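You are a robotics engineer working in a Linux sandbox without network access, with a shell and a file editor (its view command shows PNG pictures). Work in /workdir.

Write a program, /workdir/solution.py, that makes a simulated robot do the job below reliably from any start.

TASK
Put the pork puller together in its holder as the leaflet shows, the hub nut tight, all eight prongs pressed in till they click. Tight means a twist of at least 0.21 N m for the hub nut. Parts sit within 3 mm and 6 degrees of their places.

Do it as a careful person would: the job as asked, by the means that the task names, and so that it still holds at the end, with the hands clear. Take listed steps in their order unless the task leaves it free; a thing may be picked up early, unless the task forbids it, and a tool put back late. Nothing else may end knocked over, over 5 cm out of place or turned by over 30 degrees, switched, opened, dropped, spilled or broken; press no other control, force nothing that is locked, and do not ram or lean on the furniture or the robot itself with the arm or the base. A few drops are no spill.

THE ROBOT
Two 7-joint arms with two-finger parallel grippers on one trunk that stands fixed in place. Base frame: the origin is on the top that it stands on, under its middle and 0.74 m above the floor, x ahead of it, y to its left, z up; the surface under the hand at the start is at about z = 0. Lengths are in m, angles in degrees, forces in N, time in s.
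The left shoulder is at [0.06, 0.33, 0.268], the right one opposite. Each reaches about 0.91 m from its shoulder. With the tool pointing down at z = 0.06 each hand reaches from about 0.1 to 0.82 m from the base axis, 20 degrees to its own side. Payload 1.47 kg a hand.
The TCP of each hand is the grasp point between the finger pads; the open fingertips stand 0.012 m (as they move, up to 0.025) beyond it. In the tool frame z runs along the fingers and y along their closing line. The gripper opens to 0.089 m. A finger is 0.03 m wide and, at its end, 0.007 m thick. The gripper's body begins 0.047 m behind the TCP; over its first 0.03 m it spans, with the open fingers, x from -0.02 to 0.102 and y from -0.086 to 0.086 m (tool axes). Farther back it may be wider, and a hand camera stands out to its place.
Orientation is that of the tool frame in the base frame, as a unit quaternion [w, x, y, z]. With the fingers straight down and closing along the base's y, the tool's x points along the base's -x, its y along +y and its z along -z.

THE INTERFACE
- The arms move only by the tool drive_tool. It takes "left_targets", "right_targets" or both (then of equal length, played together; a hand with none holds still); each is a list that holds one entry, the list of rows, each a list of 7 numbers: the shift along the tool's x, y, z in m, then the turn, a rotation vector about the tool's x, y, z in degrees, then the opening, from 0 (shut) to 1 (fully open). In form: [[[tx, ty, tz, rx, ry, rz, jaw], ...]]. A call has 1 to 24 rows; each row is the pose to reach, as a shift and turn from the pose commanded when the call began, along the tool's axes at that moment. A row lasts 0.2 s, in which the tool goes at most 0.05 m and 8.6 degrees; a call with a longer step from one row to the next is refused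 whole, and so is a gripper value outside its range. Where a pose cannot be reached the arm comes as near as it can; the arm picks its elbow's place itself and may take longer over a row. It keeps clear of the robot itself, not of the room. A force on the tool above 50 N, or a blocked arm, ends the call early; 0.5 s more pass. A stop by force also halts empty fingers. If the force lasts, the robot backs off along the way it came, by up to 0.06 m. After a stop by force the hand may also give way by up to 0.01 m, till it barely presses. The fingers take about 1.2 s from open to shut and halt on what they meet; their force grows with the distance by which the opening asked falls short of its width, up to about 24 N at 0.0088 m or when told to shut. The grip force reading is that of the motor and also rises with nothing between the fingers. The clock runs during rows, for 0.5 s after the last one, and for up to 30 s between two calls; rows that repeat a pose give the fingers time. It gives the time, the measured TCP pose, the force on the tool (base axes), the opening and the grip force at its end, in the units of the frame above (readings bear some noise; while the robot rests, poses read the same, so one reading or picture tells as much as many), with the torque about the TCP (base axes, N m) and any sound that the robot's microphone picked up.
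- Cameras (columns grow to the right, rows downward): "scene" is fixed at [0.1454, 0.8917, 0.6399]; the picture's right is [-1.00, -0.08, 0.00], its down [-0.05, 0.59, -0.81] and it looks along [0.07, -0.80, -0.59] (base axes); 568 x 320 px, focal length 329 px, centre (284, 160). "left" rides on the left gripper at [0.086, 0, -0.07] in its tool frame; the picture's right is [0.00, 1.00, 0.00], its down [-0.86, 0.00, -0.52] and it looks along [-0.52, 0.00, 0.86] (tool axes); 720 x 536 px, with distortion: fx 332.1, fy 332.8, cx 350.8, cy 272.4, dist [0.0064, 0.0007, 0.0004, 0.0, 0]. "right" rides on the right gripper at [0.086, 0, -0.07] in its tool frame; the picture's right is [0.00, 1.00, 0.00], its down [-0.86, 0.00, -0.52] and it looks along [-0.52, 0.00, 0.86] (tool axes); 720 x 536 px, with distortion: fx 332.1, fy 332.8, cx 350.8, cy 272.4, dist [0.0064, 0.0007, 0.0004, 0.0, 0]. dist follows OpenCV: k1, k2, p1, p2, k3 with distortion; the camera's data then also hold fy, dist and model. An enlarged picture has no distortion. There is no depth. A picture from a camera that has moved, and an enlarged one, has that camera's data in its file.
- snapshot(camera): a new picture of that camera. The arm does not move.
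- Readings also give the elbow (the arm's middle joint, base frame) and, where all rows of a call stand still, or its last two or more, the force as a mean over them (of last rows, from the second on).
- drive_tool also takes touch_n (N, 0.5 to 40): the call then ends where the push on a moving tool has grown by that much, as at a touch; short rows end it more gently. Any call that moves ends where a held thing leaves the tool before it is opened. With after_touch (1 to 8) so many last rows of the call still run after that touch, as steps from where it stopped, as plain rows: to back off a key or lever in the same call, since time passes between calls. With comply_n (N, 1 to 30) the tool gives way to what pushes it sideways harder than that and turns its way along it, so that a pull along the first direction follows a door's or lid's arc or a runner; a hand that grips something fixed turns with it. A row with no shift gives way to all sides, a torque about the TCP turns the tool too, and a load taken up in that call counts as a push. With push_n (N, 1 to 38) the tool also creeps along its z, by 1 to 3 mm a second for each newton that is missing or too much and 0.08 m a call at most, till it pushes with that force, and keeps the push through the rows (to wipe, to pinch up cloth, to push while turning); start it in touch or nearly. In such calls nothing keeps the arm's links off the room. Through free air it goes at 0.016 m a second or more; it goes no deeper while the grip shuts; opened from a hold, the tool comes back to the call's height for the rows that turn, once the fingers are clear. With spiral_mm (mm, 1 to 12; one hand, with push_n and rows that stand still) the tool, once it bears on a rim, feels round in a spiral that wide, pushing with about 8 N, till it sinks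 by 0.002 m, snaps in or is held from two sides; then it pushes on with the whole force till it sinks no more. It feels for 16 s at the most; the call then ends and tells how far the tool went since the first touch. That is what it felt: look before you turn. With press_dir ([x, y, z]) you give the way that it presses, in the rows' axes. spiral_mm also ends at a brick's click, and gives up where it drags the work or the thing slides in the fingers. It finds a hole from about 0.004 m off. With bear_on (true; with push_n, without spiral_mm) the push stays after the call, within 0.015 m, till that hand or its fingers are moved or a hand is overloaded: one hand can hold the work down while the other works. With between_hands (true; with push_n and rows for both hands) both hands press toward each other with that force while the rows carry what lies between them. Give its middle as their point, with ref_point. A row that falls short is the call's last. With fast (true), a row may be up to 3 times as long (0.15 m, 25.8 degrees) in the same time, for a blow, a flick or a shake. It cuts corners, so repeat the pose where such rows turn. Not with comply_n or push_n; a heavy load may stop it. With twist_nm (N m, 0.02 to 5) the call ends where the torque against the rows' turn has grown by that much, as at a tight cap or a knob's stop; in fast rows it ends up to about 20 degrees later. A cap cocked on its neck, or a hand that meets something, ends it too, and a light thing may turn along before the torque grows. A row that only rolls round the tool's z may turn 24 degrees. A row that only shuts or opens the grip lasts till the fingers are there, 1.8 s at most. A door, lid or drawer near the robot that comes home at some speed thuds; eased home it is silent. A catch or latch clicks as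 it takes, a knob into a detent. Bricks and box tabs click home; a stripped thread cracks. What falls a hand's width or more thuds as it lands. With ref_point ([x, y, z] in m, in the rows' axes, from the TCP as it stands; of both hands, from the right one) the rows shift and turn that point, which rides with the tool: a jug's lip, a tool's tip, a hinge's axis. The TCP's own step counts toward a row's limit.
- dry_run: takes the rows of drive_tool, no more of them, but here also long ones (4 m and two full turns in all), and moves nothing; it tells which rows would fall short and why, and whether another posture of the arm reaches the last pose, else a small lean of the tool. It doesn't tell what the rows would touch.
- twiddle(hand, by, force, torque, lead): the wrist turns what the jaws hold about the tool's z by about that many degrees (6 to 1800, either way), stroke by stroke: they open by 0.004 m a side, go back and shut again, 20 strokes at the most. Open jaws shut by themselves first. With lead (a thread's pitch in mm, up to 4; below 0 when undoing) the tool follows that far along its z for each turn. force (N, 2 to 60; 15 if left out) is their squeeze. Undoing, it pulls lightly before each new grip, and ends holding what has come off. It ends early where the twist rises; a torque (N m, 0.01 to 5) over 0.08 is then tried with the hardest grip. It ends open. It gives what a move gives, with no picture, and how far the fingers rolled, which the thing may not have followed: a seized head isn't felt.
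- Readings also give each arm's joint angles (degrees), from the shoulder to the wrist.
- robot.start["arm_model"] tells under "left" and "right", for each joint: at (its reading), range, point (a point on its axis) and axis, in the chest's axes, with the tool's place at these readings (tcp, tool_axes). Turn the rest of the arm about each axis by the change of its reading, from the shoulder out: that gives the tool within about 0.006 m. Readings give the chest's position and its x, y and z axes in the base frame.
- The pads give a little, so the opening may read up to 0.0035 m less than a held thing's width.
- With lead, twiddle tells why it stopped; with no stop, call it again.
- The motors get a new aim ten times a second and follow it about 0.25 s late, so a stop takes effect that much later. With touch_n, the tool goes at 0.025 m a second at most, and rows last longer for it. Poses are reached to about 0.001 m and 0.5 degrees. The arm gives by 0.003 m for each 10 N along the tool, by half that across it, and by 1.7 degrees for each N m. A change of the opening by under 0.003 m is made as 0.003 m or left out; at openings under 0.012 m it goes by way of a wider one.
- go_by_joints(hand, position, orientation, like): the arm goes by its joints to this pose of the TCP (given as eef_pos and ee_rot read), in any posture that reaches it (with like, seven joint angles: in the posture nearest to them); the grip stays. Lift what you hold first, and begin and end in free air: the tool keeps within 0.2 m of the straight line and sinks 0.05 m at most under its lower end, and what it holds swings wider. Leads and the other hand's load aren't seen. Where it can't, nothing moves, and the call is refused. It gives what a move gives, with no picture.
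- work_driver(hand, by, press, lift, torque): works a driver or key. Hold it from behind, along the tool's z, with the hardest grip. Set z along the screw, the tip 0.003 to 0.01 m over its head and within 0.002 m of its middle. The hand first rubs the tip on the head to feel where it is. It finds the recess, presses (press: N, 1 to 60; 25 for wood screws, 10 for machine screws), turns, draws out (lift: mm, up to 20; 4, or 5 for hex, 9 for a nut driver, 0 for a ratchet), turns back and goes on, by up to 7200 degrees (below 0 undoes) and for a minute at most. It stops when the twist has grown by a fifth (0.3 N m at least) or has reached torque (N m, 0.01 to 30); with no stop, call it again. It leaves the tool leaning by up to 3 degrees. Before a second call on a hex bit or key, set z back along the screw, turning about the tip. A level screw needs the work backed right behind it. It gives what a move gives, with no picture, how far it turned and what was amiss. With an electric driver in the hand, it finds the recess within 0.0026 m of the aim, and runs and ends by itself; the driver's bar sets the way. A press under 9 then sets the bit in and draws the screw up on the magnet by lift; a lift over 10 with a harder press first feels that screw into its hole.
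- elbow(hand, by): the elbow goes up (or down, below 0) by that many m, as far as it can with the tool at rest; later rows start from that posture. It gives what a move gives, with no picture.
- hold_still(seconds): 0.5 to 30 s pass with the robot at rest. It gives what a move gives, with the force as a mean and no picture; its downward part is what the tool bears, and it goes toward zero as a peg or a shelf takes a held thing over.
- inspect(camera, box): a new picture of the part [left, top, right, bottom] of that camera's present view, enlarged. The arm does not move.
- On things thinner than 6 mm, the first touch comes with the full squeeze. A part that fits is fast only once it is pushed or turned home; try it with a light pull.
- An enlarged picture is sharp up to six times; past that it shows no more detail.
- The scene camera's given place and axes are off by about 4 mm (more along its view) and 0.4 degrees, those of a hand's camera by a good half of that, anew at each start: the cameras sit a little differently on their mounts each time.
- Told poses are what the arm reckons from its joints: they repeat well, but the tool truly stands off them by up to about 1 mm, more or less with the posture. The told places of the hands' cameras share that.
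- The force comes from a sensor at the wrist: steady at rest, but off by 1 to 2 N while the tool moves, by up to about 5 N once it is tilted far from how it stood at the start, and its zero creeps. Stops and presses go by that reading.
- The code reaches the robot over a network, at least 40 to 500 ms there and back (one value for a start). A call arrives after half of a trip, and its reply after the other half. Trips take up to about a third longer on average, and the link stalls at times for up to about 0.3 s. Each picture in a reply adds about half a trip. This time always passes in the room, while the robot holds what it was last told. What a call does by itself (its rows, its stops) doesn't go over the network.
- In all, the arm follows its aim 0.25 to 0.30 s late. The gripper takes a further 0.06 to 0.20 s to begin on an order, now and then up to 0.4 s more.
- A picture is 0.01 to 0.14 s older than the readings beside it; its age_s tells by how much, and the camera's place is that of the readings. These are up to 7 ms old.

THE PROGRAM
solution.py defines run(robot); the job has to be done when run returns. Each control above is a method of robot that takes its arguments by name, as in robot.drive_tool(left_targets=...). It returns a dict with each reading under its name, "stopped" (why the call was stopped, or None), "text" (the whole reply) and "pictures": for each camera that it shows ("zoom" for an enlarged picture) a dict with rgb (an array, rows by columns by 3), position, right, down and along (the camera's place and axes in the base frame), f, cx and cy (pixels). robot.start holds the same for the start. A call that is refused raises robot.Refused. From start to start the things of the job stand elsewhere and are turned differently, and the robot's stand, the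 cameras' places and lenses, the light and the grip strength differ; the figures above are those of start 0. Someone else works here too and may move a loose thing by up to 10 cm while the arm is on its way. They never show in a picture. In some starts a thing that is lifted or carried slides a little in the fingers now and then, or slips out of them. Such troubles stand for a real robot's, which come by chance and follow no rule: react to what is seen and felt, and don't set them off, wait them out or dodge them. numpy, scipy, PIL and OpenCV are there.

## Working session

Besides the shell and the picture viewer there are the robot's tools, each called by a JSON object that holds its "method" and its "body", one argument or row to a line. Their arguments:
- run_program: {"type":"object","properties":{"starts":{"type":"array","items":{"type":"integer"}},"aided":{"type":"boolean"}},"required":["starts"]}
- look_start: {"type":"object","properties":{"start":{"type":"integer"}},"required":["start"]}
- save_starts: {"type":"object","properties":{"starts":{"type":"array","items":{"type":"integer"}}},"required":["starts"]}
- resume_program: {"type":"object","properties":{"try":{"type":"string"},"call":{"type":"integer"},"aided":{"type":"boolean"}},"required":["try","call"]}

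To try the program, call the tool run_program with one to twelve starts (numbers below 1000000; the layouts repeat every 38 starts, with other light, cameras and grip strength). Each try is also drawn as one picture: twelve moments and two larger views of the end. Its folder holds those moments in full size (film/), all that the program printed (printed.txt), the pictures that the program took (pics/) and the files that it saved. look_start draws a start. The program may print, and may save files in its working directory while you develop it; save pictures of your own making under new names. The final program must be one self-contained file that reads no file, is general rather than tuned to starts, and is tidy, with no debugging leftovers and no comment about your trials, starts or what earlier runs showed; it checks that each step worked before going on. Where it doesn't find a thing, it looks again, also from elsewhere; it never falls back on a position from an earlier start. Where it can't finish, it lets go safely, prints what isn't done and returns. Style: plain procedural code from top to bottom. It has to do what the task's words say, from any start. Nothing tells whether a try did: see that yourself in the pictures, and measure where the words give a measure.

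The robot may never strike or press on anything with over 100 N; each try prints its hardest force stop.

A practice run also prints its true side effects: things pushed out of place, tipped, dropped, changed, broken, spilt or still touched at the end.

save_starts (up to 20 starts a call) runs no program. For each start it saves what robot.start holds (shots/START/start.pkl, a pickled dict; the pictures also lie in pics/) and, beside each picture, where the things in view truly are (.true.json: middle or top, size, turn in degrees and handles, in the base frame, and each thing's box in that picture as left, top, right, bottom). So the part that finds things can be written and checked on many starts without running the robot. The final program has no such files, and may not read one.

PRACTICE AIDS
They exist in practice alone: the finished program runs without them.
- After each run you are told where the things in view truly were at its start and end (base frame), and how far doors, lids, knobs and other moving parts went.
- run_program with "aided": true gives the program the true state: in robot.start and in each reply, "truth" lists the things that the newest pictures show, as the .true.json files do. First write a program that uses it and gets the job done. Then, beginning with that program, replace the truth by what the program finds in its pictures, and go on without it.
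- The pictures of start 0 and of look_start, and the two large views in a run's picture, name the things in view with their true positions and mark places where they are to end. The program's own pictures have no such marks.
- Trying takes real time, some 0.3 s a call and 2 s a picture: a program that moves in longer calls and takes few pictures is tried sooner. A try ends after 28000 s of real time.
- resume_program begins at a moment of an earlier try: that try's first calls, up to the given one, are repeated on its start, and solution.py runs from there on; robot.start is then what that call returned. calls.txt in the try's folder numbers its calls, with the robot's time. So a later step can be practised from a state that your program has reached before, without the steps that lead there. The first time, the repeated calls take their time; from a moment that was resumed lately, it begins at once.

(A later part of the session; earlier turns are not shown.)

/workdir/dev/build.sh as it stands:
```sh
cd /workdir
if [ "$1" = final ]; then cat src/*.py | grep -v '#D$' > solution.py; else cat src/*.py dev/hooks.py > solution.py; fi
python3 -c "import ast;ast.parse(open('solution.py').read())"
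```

```bash
cd /workdir; sed -n 501,1020p src/f_task.py
```

```text
def standing_up_costs(name, hand, places):
    """How awkward it would be to take the part from where it lies at each of the places, so as to stand it up."""
    costs, low = [], max(height_of(name) / 2 - 0.022, 0)
    for lean, roll in ((45, 180), (-45, 0)):
        level = [(pose[0], turn(UP * heading(pose[1][:, 2])) @ turn([0, 90, 0]) @ turn(UP * roll)) for pose in places]
        tools = stacked([chain(pose, tool_on(name, lean, low, 3 * MM)) for pose in level])
        costs.append(awkwardness(hand, tools, hand_skin(GRIPS[name].approach, GRIPS[name].width), obstacles(hand), True))
    return np.min([*costs, np.full(len(places), 60)], axis=0)


def resting_place(name, hand):
    """Where to leave the held part: upright on a free spot, else lying there, else back where it was taken."""
    flat, lying = laid_flat(name, job.origin), tilt_of(job.origin) > 45
    flat = spun((flat[0] - ends_of(name, flat).mean(0) * [1, 1, 0], flat[1]), heading(flat[1][2]) - heading(-job.grip[1][2]))
    spots, costs = free_spots(name, hand)
    for rest in [standing(0, 0)] * (name != 'shaft') + [flat] * bool(lying):
        lift = max(0.8 * MM - lowest_finger(chain(rest, inverse(job.grip)), job.width), 0)
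        places = [chain(standing(*spot[:2], lift, yaw), rest) for spot in spots for yaw in range(0, 360, 15)]
        if places and (rest is flat or lift < radius_of(name) / 3):
            extras = np.repeat(costs, 24) + (standing_up_costs(name, hand, places) if rest is flat else 0)
            best = choose_place(hand, places, job.opening, extras)
            if best is not None:
                return places[best], lift
    return chain(job.taken_at, job.grip), 0


def lay_aside(hand):
    name = job.held
    if name == 'sleeve' and job.grip[1][2, 2] > 0.3:
        job.grip = flipped(name, job.grip)
    job.origin, lift = resting_place(name, hand)
    log(f'aside {name} to {show(job.origin)} axis {job.origin[1][:, 2]} lift {lift / MM:.1f}')  #D
    travel(hand, raised(chain(job.origin, inverse(job.grip)), 0.025))
    set_down(hand)
    job.poses[name] = raised(job.origin, -lift)
    drive(hand, [raised(job.aim[hand], 0.06)])


def shove_cost(name, shift):
    """A shove should take the part into the open, without running it into something."""
    lines = np.linspace(*ends_of(name, job.poses[name]), 9) + shift * np.linspace(0.1, 1, 10)[:, None, None]
    gaps = np.min([distance(shape, to_local(pose, lines)) for shape, pose in bodies([name]) + TRUNK], axis=0)
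    blocked = np.maximum.accumulate(gaps.min(1) < 2 * MM).mean()
    return 40 * blocked - 500 * np.minimum(openness(lines[-1] * [1, 1, 0] + 0.05 * UP, [name]), 0.06).mean()


def nudge_plans(name, hand, way):
    """Plans to shove the part this way with the shut fingertips: the cost, and the tool's poses at the start and the end.

    The face that meets the part has to be steep, or it would jam it against the ground.
    """
    ends, points, radius = ends_of(name, job.poses[name]), hand_skin(0), GRIPS[name].width / 2
    axes = np.array([turn(UP * azimuth) @ turn([0, tilt, 0]) @ turn(UP * roll) * [1, -1, -1]
                     for azimuth, tilt, roll in product(range(0, 360, 15), (10, 22, 31, 38, 45), range(0, 360, 90))])
    axes = axes[abs(axes[:, :, 2] @ way + 0.14) < 0.42]
    tips = skin(finger_shape(0)[:2], 1.5 * MM) @ axes.transpose(0, 2, 1)
    lowest = np.array([[*tip[tip[:, 2] < tip[:, 2].min() + 6 * MM, :2].mean(0), tip[:, 2].min()] for tip in tips])
    marks = np.linspace(*ends, 7)[1:-1]
    if abs(unit(ends[1] - ends[0]) @ way) > 0.5:
        marks = ends[np.argmin(ends @ way)] + np.outer([0, 6, -6], np.cross(way, UP)) * MM
    spots = np.array([mark - way * (radius + back * MM) + UP * (rise * MM - radius * length(job.poses[name][1][:2, 2]))
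                      for mark, back, rise in product(marks, (4, 9, 20), (1.8, 6.5))])
    starts = (spots[:, None] - lowest).reshape(-1, 3), np.tile(axes, (len(spots), 1, 1))
    costs = awkwardness(hand, starts, points, obstacles(hand), True, 1 * MM) / 3 + np.repeat([0, 6] * (len(spots) // 2), len(axes))
    best, plans = np.argsort(costs)[:min(np.isfinite(costs).sum(), 300)], []
    starts, costs = (starts[0][best], starts[1][best]), costs[best]
    for travel_length in (0.03, 0.05, 0.07, 0.095):
        shift = way * travel_length
        costs = costs + awkwardness(hand, (starts[0] + shift, starts[1]), points, obstacles(hand, [name]), True, 1 * MM) / 20
        plans += [(costs[k] + shove_cost(name, shift - 0.01 * way), hand, (starts[0][k], starts[1][k]), shift)
                  for k in np.argsort(costs)[:3] if costs[k] < np.inf]
    return plans


def all_nudges(name):
    """The part is slid along its axis or rolled across it."""
    along = heading(job.poses[name][1][:, 2])
    ways = [np.array([*around(1, along + angle), 0]) for angle in range(0, 360, 90)]
    return sorted((plan for hand, way in product(BASES, ways) for plan in nudge_plans(name, hand, way)), key=lambda plan: plan[0])


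def nudge(name):
    """Shoves a part that the fingers cannot get round. It then has to be looked for again."""
    for cost, hand, start, shift in all_nudges(name):
        use(hand)
        end = start[0] + shift, start[1]
        if in_reach(hand, start) and in_reach(hand, end):
            break
    else:
        raise Setback(f'no way to reach the {name}')
    log(f'nudge {name} cost {cost:.1f} {hand} from {show(start)} by {(end[0] - start[0]) / MM}')  #D
    near, far = way_out(start[1], True)
    set_fingers(hand, 0)
    travel(hand, (start[0] + far, start[1]))
    if drive(hand, [(start[0] + near, start[1]), start], touch_n=4) or length(measured(hand)[0] - start[0]) < 3 * MM:
        drive(hand, [end], touch_n=4)
    place = job.aim[hand][0]
    drive(hand, [(place + shift + unit(start[0] - end[0]) * 3 * MM, start[1]) for shift in (0, near, far)], touch_n=8)
    job.poses[name] = job.poses[name][0] + (place - start[0]) * [1, 1, 0], job.poses[name][1]
    lose(name)


def move_aside(name):
    if not job.held:
        plan = choose_grip(name)
        if plan is None or plan.cost > 80:
            nudge(name)
        take(name, plan)
    spot_held(job.hand, held_view(job.hand))
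    lay_aside(job.hand)


def hemmed_in(name):
    """Tells whether it would be much harder to get at the part once those before it are on the holder."""
    real = dict(job.poses)
    for earlier in STEPS[:STEPS.index(name)]:
        job.poses[earlier] = seat_of(earlier)
    seat = seat_of(name)
    later, job.poses = grip_plans(name, seat), real
    now = grip_plans(name, seat)
    return not later or bool(now) and later[0].cost > now[0].cost + 7


def make_room(name):
    """Moves the part aside if the growing stack would hem it in."""
    if not job.held and name not in job.poses:
        find_stray(name)
    if job.held or hemmed_in(name):
        move_aside(name)


# ---------------------------------------------------------------- putting a part in

def pad_frame(tool, part):
    """A frame in the middle of where the pads bear on the part, with z along the part and y across the fingers."""
    axis = to_local(tool, np.linspace(*ends_of(job.held, part), 80))
    outside = distance([block((-16, 16), (-9, 9), (-5, 25))], axis)
    across, along = tool[1][:, 1], part[1][:, 2]
    return to_base(tool, axis[outside <= outside.min()].mean(0)), np.c_[np.cross(across, along), across, along]


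def spot_held(hand, view):
    """Measures how the held part now sits in the fingers. It may have slid down or swung, unless held by its ends."""
    name, tool = job.held, measured(hand)
    if abs(job.grip[1][1, 2]) > 0.7:
        return
    part, twist = chain(tool, job.grip), 3 * (name == 'disc')
    pads, lay = pad_frame(tool, part), tilt_of(job.origin) > 30
    pose, merit = fit([view], SHAPES[name], part, [1.2, 0.8, 1.2, 0.5, 1, twist], [2, 1.5, 2, 0, 2, twist], pads, bodies())
    tries = [(raised(part, -slide * MM), [0.4, 0.8, 3, 0.5, 2, twist], [0, 1.5, 8, 0, 8, twist]) for slide in (6, 20, 34)]
    if lay or merit < FAR_MERIT:
        tries += [(shifted(part, np.array([0, 0, 0, 0, swing, 0]), pads), [1.5, 0.8, 3, 0.5, 3, twist], [0, 1.5, 5, 0, 3, twist])
                  for swing in range(-48, 49, 6)]
    others = [fit([view], SHAPES[name], start, spread, search, (pads[0], pad_frame(tool, start)[1]), bodies())
              for start, spread, search in tries]
    if max(map(merit_of, others)) > max(merit + 0.08, 0.4):
        pose, merit = max(others, key=merit_of)
    log_slide(part, pose, pads, merit)  #D
    if merit > FAR_MERIT:
        job.grip = chain(inverse(tool), pose)


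def spot_square(hand, view):
    """Measures how the square end of the held shaft is turned."""
    part = chain(measured(hand), job.grip)
    seen, merit = fit_roll([view], 'shaft', part, bodies())
    if merit > fit([view], SHAPES['shaft'], part, [0.5, 0.5, 0, 0, 0, 0], None, part, bodies())[1] + 0.02:
        roll = yaw_of(chain(inverse(part), seen))
        job.grip, job.origin = spun(job.grip, roll), spun(job.origin, roll)
        log(f'   roll {roll:.1f}')  #D


def held_view(hand, points=()):
    name, part = job.held, chain(measured(hand), job.grip)
    return close_view(hand, [*ends_of(name, part), *points], max(radius_of(name) + 2 * MM, 0.025))


def spot_seat(hand, view, name):
    """Measures the holder, the shaft's tip or the disc anew, whichever is to take the part."""
    base = 'holder' if name == 'shaft' else 'disc' if name in PRONGS else 'shaft'
    others = bodies([base]) + [(SHAPES[name], chain(measured(hand), job.grip))]
    frame = (seat_of(name)[0] + UP * GRIPS[name].entry, np.eye(3))
    spread = [1.5, 1.5, 0.7, 0, 0, 0.2] if base == 'holder' else [1.5, 1.5, 0.7, 0.3, 0.3, 1.5 * (base == 'disc')]
    pose, merit = fit([view], SHAPES[base], job.poses[base], spread, [3, 3, 0, 0, 0, 0], frame, others)
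    if base != 'disc':
        if merit > NEAR_MERIT:
            job.poses[base] = pose
        return
    if merit < NEAR_MERIT:
        pose, merit = max((fit([view], SHAPES[base], spun(job.poses[base], yaw), [2, 2, 0.7, 0, 0, 5], [3, 3, 0, 0, 0, 6],
                               others=others) for yaw in range(-40, 41, 10)), key=merit_of)
    if merit < NEAR_MERIT:
        raise Setback(f'the socket for the {name} cannot be made out')
    set_disc(pose)


def push(hand, force, shifts=np.zeros((5, 3)), **options):
    """Pushes straight down with the force while the tool goes through the shifts."""
    axes = job.aim[hand][1]
    rows = [[*np.round(shift @ axes, 6).tolist(), 0, 0, 0, job.jaw[hand]] for shift in shifts]
    note_reply(job.robot.drive_tool(**{hand + '_targets': [rows]}, push_n=force, press_dir=(-UP @ axes).tolist(), **options))
    log(f'   push {force} {show(measured(hand))} F{job.reading[hand + "_ft_force"]} {job.heard}')  #D
    job.aim[hand] = measured(hand)
    check_hold(hand)


def feel_for_hole(hand):
    """Feels round under a light push; tells whether the held part is then in a hole."""
    push(hand, 6, spiral_mm=3)
    return clicked() or 'two sides' in (job.reading['stopped'] or '')


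def clicked():
    return any('snap' in sound or 'click' in sound for sound in job.heard)


def press_home(hand, forces):
    """Presses on a prong, harder and harder and rocking it a little, till it clicks; then eases off.

    Under load the arm bends away from its base, so it is led toward the base by as much.
    """
    inward = (BASES[hand] - job.aim[hand][0]) * [1, 1, 0]
    lead = 0.17 * MM * np.outer([0.25, 0.5, 0.75, 1, 1], inward / length(inward))
    loops = [(*around(1.2 * MM * (1 + k // 8), 45 * k), 0) for k in range(16)] + [(0, 0, 0)] * 2
    last = 0
    for force in forces:
        if not clicked():
            push(hand, force, lead * (force - last))
            last = force
        if not clicked():
            push(hand, force, np.array(loops))
    push(hand, 1, -lead * last)


def set_upright(name, hand):
    """Leads a clicked prong back to its place over the holder, since the shaft tilts and turns in its play."""
    holder, disc = job.poses['holder'], job.poses['disc']
    askew = wrap(yaw_of(disc) - yaw_of(holder), 90)
    set_disc(standing(*holder[0][:2], disc[0][2], yaw_of(disc) - askew * (abs(askew) < 5)))
    shift = (seat_of(name)[0] - chain(measured(hand), job.grip)[0]) * [1, 1, 0]
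    log(f'   upright {shift / MM}')  #D
    if length(shift) < 5 * MM:
        drive(hand, [(job.aim[hand][0] + shift, job.aim[hand][1])])


def put(name, hand):
    """Carries the held part to its place, sets it in, and lets go.

    The guard slides the last bit by itself, as the hand would meet the shaft's tip.
    """
    rule, short = GRIPS[name], 24 * MM if name == 'guard' else 0
    unsure = name == 'shaft' and name in job.lost

    def tool_at(height):
        return chain(chain(seat_of(name), standing(0, 0, height, spin)), inverse(job.grip))

    def is_in():
        depth = rule.entry - to_local(seat_of(name), chain(measured(hand), job.grip)[0])[2]
        log(f'   depth {depth / MM:.1f} of {rule.entry / MM:.1f}')  #D
        return depth > max(rule.entry - short - 6 * MM, 5 * MM)

    view = held_view(hand, [chain(measured(hand), job.grip)[0] - 0.03 * UP])
    spot_held(hand, view)
    if unsure:
        spot_square(hand, view)
    spins = range(0, 360, 90 if name in KEYED else 15)
    best = choose_place(hand, [spun(seat_of(name), spin) for spin in spins], rule.release)
    job.trips += 1
    if best is None or job.trips > 3:
        lay_aside(hand)
        raise Setback(f'the {name} cannot be put in as it is held')
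    spin = spins[best]
    travel(hand, tool_at(rule.entry + 0.03))
    for twist in (0, 6, -12):
        mouth = seat_of(name)[0] + UP * rule.entry
        view = held_view(hand, [mouth])
        spot_held(hand, view)
        if name not in ('guard', 'disc'):
            spot_seat(hand, view, name)
        spin += twist * unsure
        log_truth('above', hand, name)  #D
        trim(hand, tool_at(rule.entry + 4 * MM), mouth)
        drive(hand, [tool_at(short or -2 * MM)], touch_n=4)
        if not is_in():
            feel_for_hole(hand)
        if is_in() and name in PRONGS:
            press_home(hand, [15])
        if is_in() and (name not in PRONGS or clicked() or feel_for_hole(hand)):
            break
        drive(hand, [tool_at(rule.entry + 0.03)])
    else:
        lay_aside(hand)
        raise mishap(f'the {name} does not go in')
    if job.reading[hand + '_ft_force'][2] > 4:
        push(hand, 1)
    if name in PRONGS and clicked():
        set_upright(name, hand)
    job.held, job.poses[name] = None, seat_of(name)
    set_fingers(hand, rule.release)
    top = job.poses[name][0][2] + max(height_of(name), rule.entry)
    drive(hand, [raised(job.aim[hand], top + 0.012 - lowest_finger(job.aim[hand], rule.release))])


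def measure_seated(name, hand, heights=(0,)):
    """Measures a placed part, trying it so many mm higher; returns its pose, or None if it isn't there."""
    pose = job.poses[name]
    ends = to_base(pose, [0 * UP, (height_of(name) + max(heights) * MM) * UP])
    view = close_view(hand, ends, max(radius_of(name) + 2 * MM, 0.03))
    spin = 3 * (name == 'disc')
    seen, merit = max((fit([view], SHAPES[name], raised(pose, height * MM), [0.5, 0.5, 3, 0.5, 0.5, spin],
                           [0, 0, 8, 0, 0, spin], others=bodies([name])) for height in heights), key=merit_of)
    log_truth('placed', hand, name)  #D
    return seen if merit > NEAR_MERIT else None


def check_seat(name, hand):
    """Makes sure that the part is down on its seat; if it hangs above that, it is to be taken again."""
    seen = measure_seated(name, hand, (0, 14, 28))
    if seen is None:
        lose(name)
    if seen[0][2] > SEATS[name] + 3 * MM:
        job.poses[name] = seen
        raise Setback(f'the {name} has not gone down to its seat')
    if name == 'disc':
        job.poses[name] = standing(*job.poses[name][0], yaw_of(seen))


def fell_into_place(name):
    """Tells whether a part that was lost has come to rest in its seat, and notes it there if so."""
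    pose, seat = job.poses[name], seat_of(name)
    off, askew = pose[0] - seat[0], name == 'disc' and abs(wrap(yaw_of(pose) - yaw_of(seat), 90)) > 3
    if length(off[:2]) > 4 * MM or off[2] > 5 * MM or tilt_of(pose) > 10 or askew:
        return False
    job.poses[name] = standing(*seat[0], yaw_of(pose)) if name == 'disc' else seat
    return True


# ---------------------------------------------------------------- making it fast

def onto_nut(hand):
    """Brings the open fingers round the nut, upright and with the wrist in the middle of its range."""
    def tool_at(height):
        return arm_pose(hand, [*arm_terms(hand, raised(chain(job.poses['nut'], tool_on('nut', 0, GRIPS['nut'].lows[0])), height))[:5], 0])

    set_fingers(hand, GRIPS['nut'].release)
    travel(hand, tool_at(0.025))
    seen = measure_seated('nut', hand)
    if seen is None:
        lose('nut')
    job.poses['nut'] = standing(*seen[0])
    trim(hand, tool_at(0.025), seen[0] + 0.025 * UP)
    if not drive(hand, [tool_at(0)], touch_n=4):
        raise Setback('the fingers did not get down to the nut')


def off_nut(hand):
    job.aim[hand] = measured(hand)
    set_fingers(hand, GRIPS['nut'].release)
    drive(hand, [raised(job.aim[hand], 0.03)])


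def stands_twist(hand):
    """Turns the nut on with the hardest grip, and tells whether it stands a good deal more than is asked."""
    set_fingers(hand, 0)
    rows = [[0, 0, 0, 0, 0, 1.5 * k, 0] for k in range(1, 25)]
    note_reply(job.robot.drive_tool(**{hand + '_targets': [rows]}, twist_nm=0.26))
    return 'torque grew' in (job.reading['stopped'] or '')


def tighten(hand):
    """Runs the nut down and tightens it. Where it binds before it is down, it is backed off and started again."""
    stopped = False
    for _ in range(9):
        onto_nut(hand)
        down = job.poses['nut'][0][2] < NUT_DOWN + 2 * MM
        if stopped and down and stands_twist(hand):
            off_nut(hand)
            return
        if stopped and not down:
            note_reply(job.robot.twiddle(hand=hand, by=-200, force=24, lead=-1.25))
            stopped = False
        else:
            note_reply(job.robot.twiddle(hand=hand, by=1800, force=15, torque=0.3, lead=1.25))
            stopped = bool(job.reading['stopped'])
        log('   twiddle ' + job.reading['text'].split('fingers rolled')[-1].replace('\n', ' ') + show(measured(hand)))  #D
        off_nut(hand)
    raise Setback('the nut does not get tight')


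def press_tip(name, hand):
    """Presses a prong that stands in its socket home with the shut fingertips."""
    top = to_base(job.poses[name], UP * height_of(name))
    goal = top + 0.025 * UP, arm_pose(hand, arm_terms(hand, measured(hand)) * [1, 1, 1, 0, 0, 1])[1]
    travel(hand, raised(goal, 0.015))
    set_fingers(hand, 0)
    trim(hand, raised(goal, 0.008), top + 0.008 * UP)
    if drive(hand, [raised(goal, -0.004)], touch_n=3):
        lose(name)
    press_home(hand, [18, 26, 34])
    drive(hand, [raised(job.aim[hand], 0.02)])
    if not clicked():
        raise Setback(f'the {name} did not click')


# ---------------------------------------------------------------- the job

PATIENCE = 1500


def pick_up(name):
    """Takes the part so that it can be put in; if it rests badly for that, moves it aside first."""
    for _ in range(4):
        plan = choose_grip(name, seat_of(name))
        if plan:
            take(name, plan)
            return
        move_aside(name)
    raise Setback(f'no way to put in the {name}')


def fit_part(name):
    """Does what is left to do for the part."""
    if name not in job.placed and not job.held:
        if name not in job.poses and name in job.racked:
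            find_things(['rack'])
        if name not in job.poses:
            find_stray(name)
        if not fell_into_place(name):
            job.heard = []
            pick_up(name)
    if job.held:
        put(name, job.hand)
        if name not in PRONGS:
            check_seat(name, job.hand)
    job.placed.append(name)
    job.mishaps = []
    if name == 'nut':
        tighten(job.hand)
    if name in PRONGS and not clicked():
        press_tip(name, job.hand)


def get_ready():
    for hand in BASES:
        drive(hand, [raised(job.aim[hand], 0.38 - job.aim[hand][0][2])])
    for hand in BASES:
        reset_arm(hand)
    find_things(FURNITURE + LOOSE_PARTS)
    for hand in ('right', 'left'):
        if hand not in job.calibrated:
            calibrate(hand)


def back_off():
    """Lets go of anything but the part that is being carried, and lifts the hand."""
    hand = job.hand
    if not job.held and job.jaw[hand] == 0:
        set_fingers(hand, opening_of(hand) + 0.012)
    job.aim[hand] = measured(hand)
    drive(hand, [raised(job.aim[hand], np.clip(0.37 - job.aim[hand][0][2], 0, 0.06))], touch_n=10)


def persist(tries, action, *arguments):
    """Does the action, afresh after each setback but not for ever; tells whether it came through."""
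    deadline = job.reading['time_s'] + PATIENCE
    for attempt in range(tries):
        if job.reading['time_s'] > deadline:
            break
        try:
            if attempt:
                back_off()
            action(*arguments)
            return True
        except (Setback, job.robot.Refused) as trouble:
            print(f'Setback: {trouble}')
            log(f'SETBACK {trouble}')  #D
    return False


def leave():
    """Puts back what may still be held, and takes both hands clear."""
    if job.held:
        lay_aside(job.hand)
    back_off()
    for hand in sorted(BASES, key=lambda hand: hand != job.hand):
        park(hand)


def begin(robot):
    job.robot, job.reading, job.heard, job.mishaps = robot, robot.start, [], []
    job.poses, job.racked, job.calibrated, job.placed = {}, list(RACK_PLACES), [], []
    job.held, job.hand, job.goal, job.lost = None, 'left', None, {}
    job.offset = {hand: np.zeros(3) for hand in BASES}
    job.mount_error = {hand: standing(0, 0) for hand in BASES}
    job.jaw = {hand: 1 for hand in BASES}
    job.aim = {hand: measured(hand) for hand in BASES}
    job.camera = {}
    for hand in BASES:
        picture = robot.start['pictures'][hand]
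        job.camera[hand] = (chain(inverse(measured(hand)), told_camera(picture)), picture['f'],
                            (picture['cx'], picture['cy']), np.array(picture['rgb'].shape[1::-1]))


def run(robot):
    begin(robot)
    undone = list(STEPS)
    undone = [name for name in undone if name not in job.placed]  #D
    if persist(3, get_ready):
        for name in ('sleeve', 'disc', 'nut'):
            persist(4, make_room, name)
        while undone and persist(16, fit_part, undone[0]):
            undone.pop(0)
    if not persist(3, leave):
        print('Not done: taking the hands clear')
    print('Not done: ' + ', '.join(undone) if undone else 'The pork puller is together: nut tight, eight prongs clicked in.')
```

```bash
cd /workdir; cp -r src /tmp/src_044b; sh dev/build.sh final; python3 dev/lint.py; wc -l solution.py; grep -n "log(\|log_\|DBG\|open(" solution.py; awk 'length>130' solution.py | wc -l; cat dev/hooks.py
```

```text
undefined set()
unused ['run']
2056 solution.py
434:    logs = np.log(cv2.GaussianBlur(view.rgb.astype(np.float32), (0, 0), 1.0) + 4)
1349:def way_into_open(name):
1373:    back, out, things = drawn_back(name), way_into_open(name), obstacles(hand, [name])
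1508:    (near, far), out = ((tool[0] + shift, tool[1]) for shift in shifts), way_into_open(name)
5


# ==== development only
import pickle, time, os
np.set_printoptions(precision=2, suppress=True, linewidth=170)
DBG = SimpleNamespace(n=0, f=open('log.txt', 'w'), truth=[], pics=0, calls=0, dumps=0, resume=None, drop=[], last=None, seed=0, searches=0, span=(0.05, 1), skip=False, t0=time.time(), limit=2600, flip=False)
TNAME = dict(shaft='drive shaft', guard='splash guard', sleeve='spacer sleeve', disc='prong disc', nut='hub nut')
def log(s):
    DBG.f.write(f"[{job.reading['time_s']:.0f}] {s}\n"); DBG.f.flush()
_print = print
def print(s, *a):
    if not s.startswith('Setback'): _print(s, *a)
def show(p): return f"({p[0][0]*1e3:.1f} {p[0][1]*1e3:.1f} {p[0][2]*1e3:.1f} y{yaw_of(p):.1f} t{tilt_of(p):.1f})"
def log_reply(r):
    for l in r['text'].split('\n'):
        if l.startswith(('heard', 'stopped')) and 'as much as was asked' not in l: log('   ! ' + l[:200])
def log_drive(hand, aim, error, twist, n, options):
    r = job.reading
    log(f"      . {hand[0]} n{n} {show(measured(hand))} err {error*1e3} {twist} F{np.array(r[hand+'_ft_force'])} o{opening_of(hand)*1e3:.1f} J{np.array(r[hand+'_joint angles']).astype(int)} {'STOP' if r['stopped'] else ''}")
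def log_slide(old, new, frame, merit):
    d = (to_base(new, to_local(old, frame[0])) - frame[0]) @ frame[1]
    log(f"   slide {d*1e3} {turn_of(new[1] @ old[1].T) @ frame[1]} q{merit:.2f}")
def plan_text(name, plan):
    t = chain(inverse(job.poses[name]), plan.tool); j = arm_posture(plan.hand, stacked([plan.tool, plan.at_seat]))[0]
    return f"cost {plan.cost:.1f} {plan.hand} w{plan.width/MM:.0f} o{plan.opening/MM:.0f} lean {np.degrees(np.arccos(np.clip(-t[1][2,2],-1,1)))*-np.sign(t[1][2,0]):.0f} at {(t[0]+t[1][:,2]*0.025)[2]/MM:.0f} tilt {180-tilt_of(plan.tool):.0f}"
def log_plan(name, seat, plan, count, n): log(f'plan {name} {"seat" if seat else "aside"} {plan_text(name, plan)} no {count} of {n}')
def log_truth(tag, hand, name):
    mine = chain(measured(hand), job.grip) if job.held else job.poses[name]
    c = to_base(mine, UP * height_of(name) / 2)
    T = [t for t in DBG.truth if t['name'] == TNAME.get(name, name[:-2])]
    if T:
        t = min(T, key=lambda t: length(c - t['centre']))
        log(f"   truth {tag} {name}: mine-true {(c - t['centre'])*1e3} yaw {yaw_of(mine):.1f}/{t['yaw']} tilt {tilt_of(mine):.1f}/{t['tilt']}")
_make_view, _fit, _run = make_view, fit, run
def make_view(hand, picture):
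    v = _make_view(hand, picture); DBG.pics += 1; v.index = DBG.pics
    cv2.imwrite(f'view{v.index:03d}.png', v.rgb[..., ::-1])
    pickle.dump({k: getattr(v, k) for k in ('pose', 'focal', 'bulge', 'centre', 'screens')}, open(f'view{v.index:03d}.pkl', 'wb'))
    return v
def fit(views, shape, pose, spread, search=None, frame=None, others=()):
    p, q = _fit(views, shape, pose, spread, search, frame, others)
    if not hasattr(views[0], 'masks'):
        name = next((k for k, s in SHAPES.items() if s is shape), 'rack+'); DBG.n += 1
        log(f"   fit#{DBG.n} v{views[0].index} {name} {show(p)} moved {(p[0]-pose[0])*1e3} q{q:.2f}")
        pickle.dump(dict(view=views[0].index, name=name, args=(shape, pose, spread, search, frame, others), result=(p, q)), open(f'fit{DBG.n:03d}.pkl', 'wb'))
    return p, q
class Spy:
    def __init__(s, r): s.r = r; s.start = r.start; s.Refused = r.Refused
    def __getattr__(s, k):
        def call(**kw):
            DBG.calls += 1
            out = getattr(s.r, k)(**kw)
            if k in ('inspect', 'snapshot') and out.get('truth'):
                t = out['truth']; DBG.truth = t['things'] if isinstance(t, dict) else t
            return out
        return call
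def dump(tag):
    DBG.dumps += 1
    state = {k: v for k, v in vars(job).items() if k not in ('robot', 'reading')}
    state['reading'] = {k: v for k, v in job.reading.items() if k not in ('pictures', 'truth')}
    pickle.dump((DBG.calls, state), open(f'state{DBG.dumps:02d}.pkl', 'wb'))
    log(f'=== {tag} state{DBG.dumps:02d} call {DBG.calls}')
_fit_part, _begin = fit_part, begin
class Enough(Exception): pass
def fit_part(name):
    if DBG.last and STEPS.index(name) > STEPS.index(DBG.last): raise Enough
    if time.time() - DBG.t0 > DBG.limit: log('TIME LIMIT'); raise Enough
    dump(name); _fit_part(name)
def log_search(name, views, place):
    DBG.searches += 1
    pickle.dump(dict(name=name, views=[v.index for v in views], place=place, poses=job.poses, last=job.lost[name][0], seat=seat_of(name), truth=DBG.truth), open(f'search{DBG.searches:02d}.pkl', 'wb'))
    log(f'search{DBG.searches:02d} {name} round {place/MM} views {[v.index for v in views]} truth ' + str([(np.array(t['centre'])/MM, t['tilt'], t['yaw']) for t in DBG.truth if t['name'] == TNAME.get(name, name[:-2])
        and all(length(ends_of(o, p).mean(0) - t['centre']) > 0.009 for o, p in job.poses.items() if o in PRONGS)]))
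_travel = travel
def travel(hand, goal):
    if job.held in DBG.drop:
        DBG.drop.remove(job.held)
        rng = np.random.default_rng(DBG.seed + STEPS.index(job.held) * 10007 + int(abs(job.robot.start['left_eef_pos'][0]) * 1e4))
        path = in_rows(job.aim[hand], clear_route(hand, goal))
        k = int(rng.uniform(*DBG.span) * len(path))
        if k > 18: drive(hand, path[:k - 18]); path, k = path[k - 18:], 18
        rows = rows_for(hand, in_rows(job.aim[hand], path)[:k + 3])
        for row in rows[hand + '_targets'][0][k:]: row[6] = (job.width + 0.012) / FULL_OPENING
        note_reply(job.robot.drive_tool(**rows)); job.aim[hand] = measured(hand)
        log(f'DROP {job.held} at row {k} of {len(path)} {show(measured(hand))}')
        drive_rows = rows_for(hand, [job.aim[hand]]); note_reply(job.robot.drive_tool(**drive_rows))
        check_hold(hand)
    _travel(hand, goal)
def begin(robot):
    if DBG.resume is None: return _begin(robot)
    import base64
    DBG.calls, state = pickle.loads(base64.b64decode(DBG.resume))
    job.goal, job.lost, job.trips = None, {}, 0
    vars(job).update(state); job.robot = robot
    job.mishaps = [m for m in job.mishaps if len(m) == 2]
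_get_ready = get_ready
def get_ready():
    if DBG.resume is None: _get_ready()
_make_room = make_room
def make_room(name):
    if DBG.resume is None: _make_room(name)
_persist, _note_loss = persist, note_loss
def note_loss(name, pose, place):
    _note_loss(name, pose, place)
    if DBG.skip: del job.lost[name][1][16:]
def persist(tries, action, *arguments):
    if not (DBG.skip and action is fit_part and arguments[0] in PRONGS): return _persist(tries, action, *arguments)
    ok = _persist(8, action, *arguments)
    log(f'OUTCOME {arguments[0]} {"ok" if ok else "GAVE UP"}')
    if not ok and job.held: _persist(2, lay_aside, job.hand)
    return True
def run(robot):
    t = time.time()
    try: _run(Spy(robot))
    except Enough: leave()
    except Exception as e:
        import traceback; log('CRASH ' + traceback.format_exc()); print('CRASH', repr(e))
    finally: log(f'end real {time.time()-t:.0f}s cpu {time.process_time():.0f}s')
```

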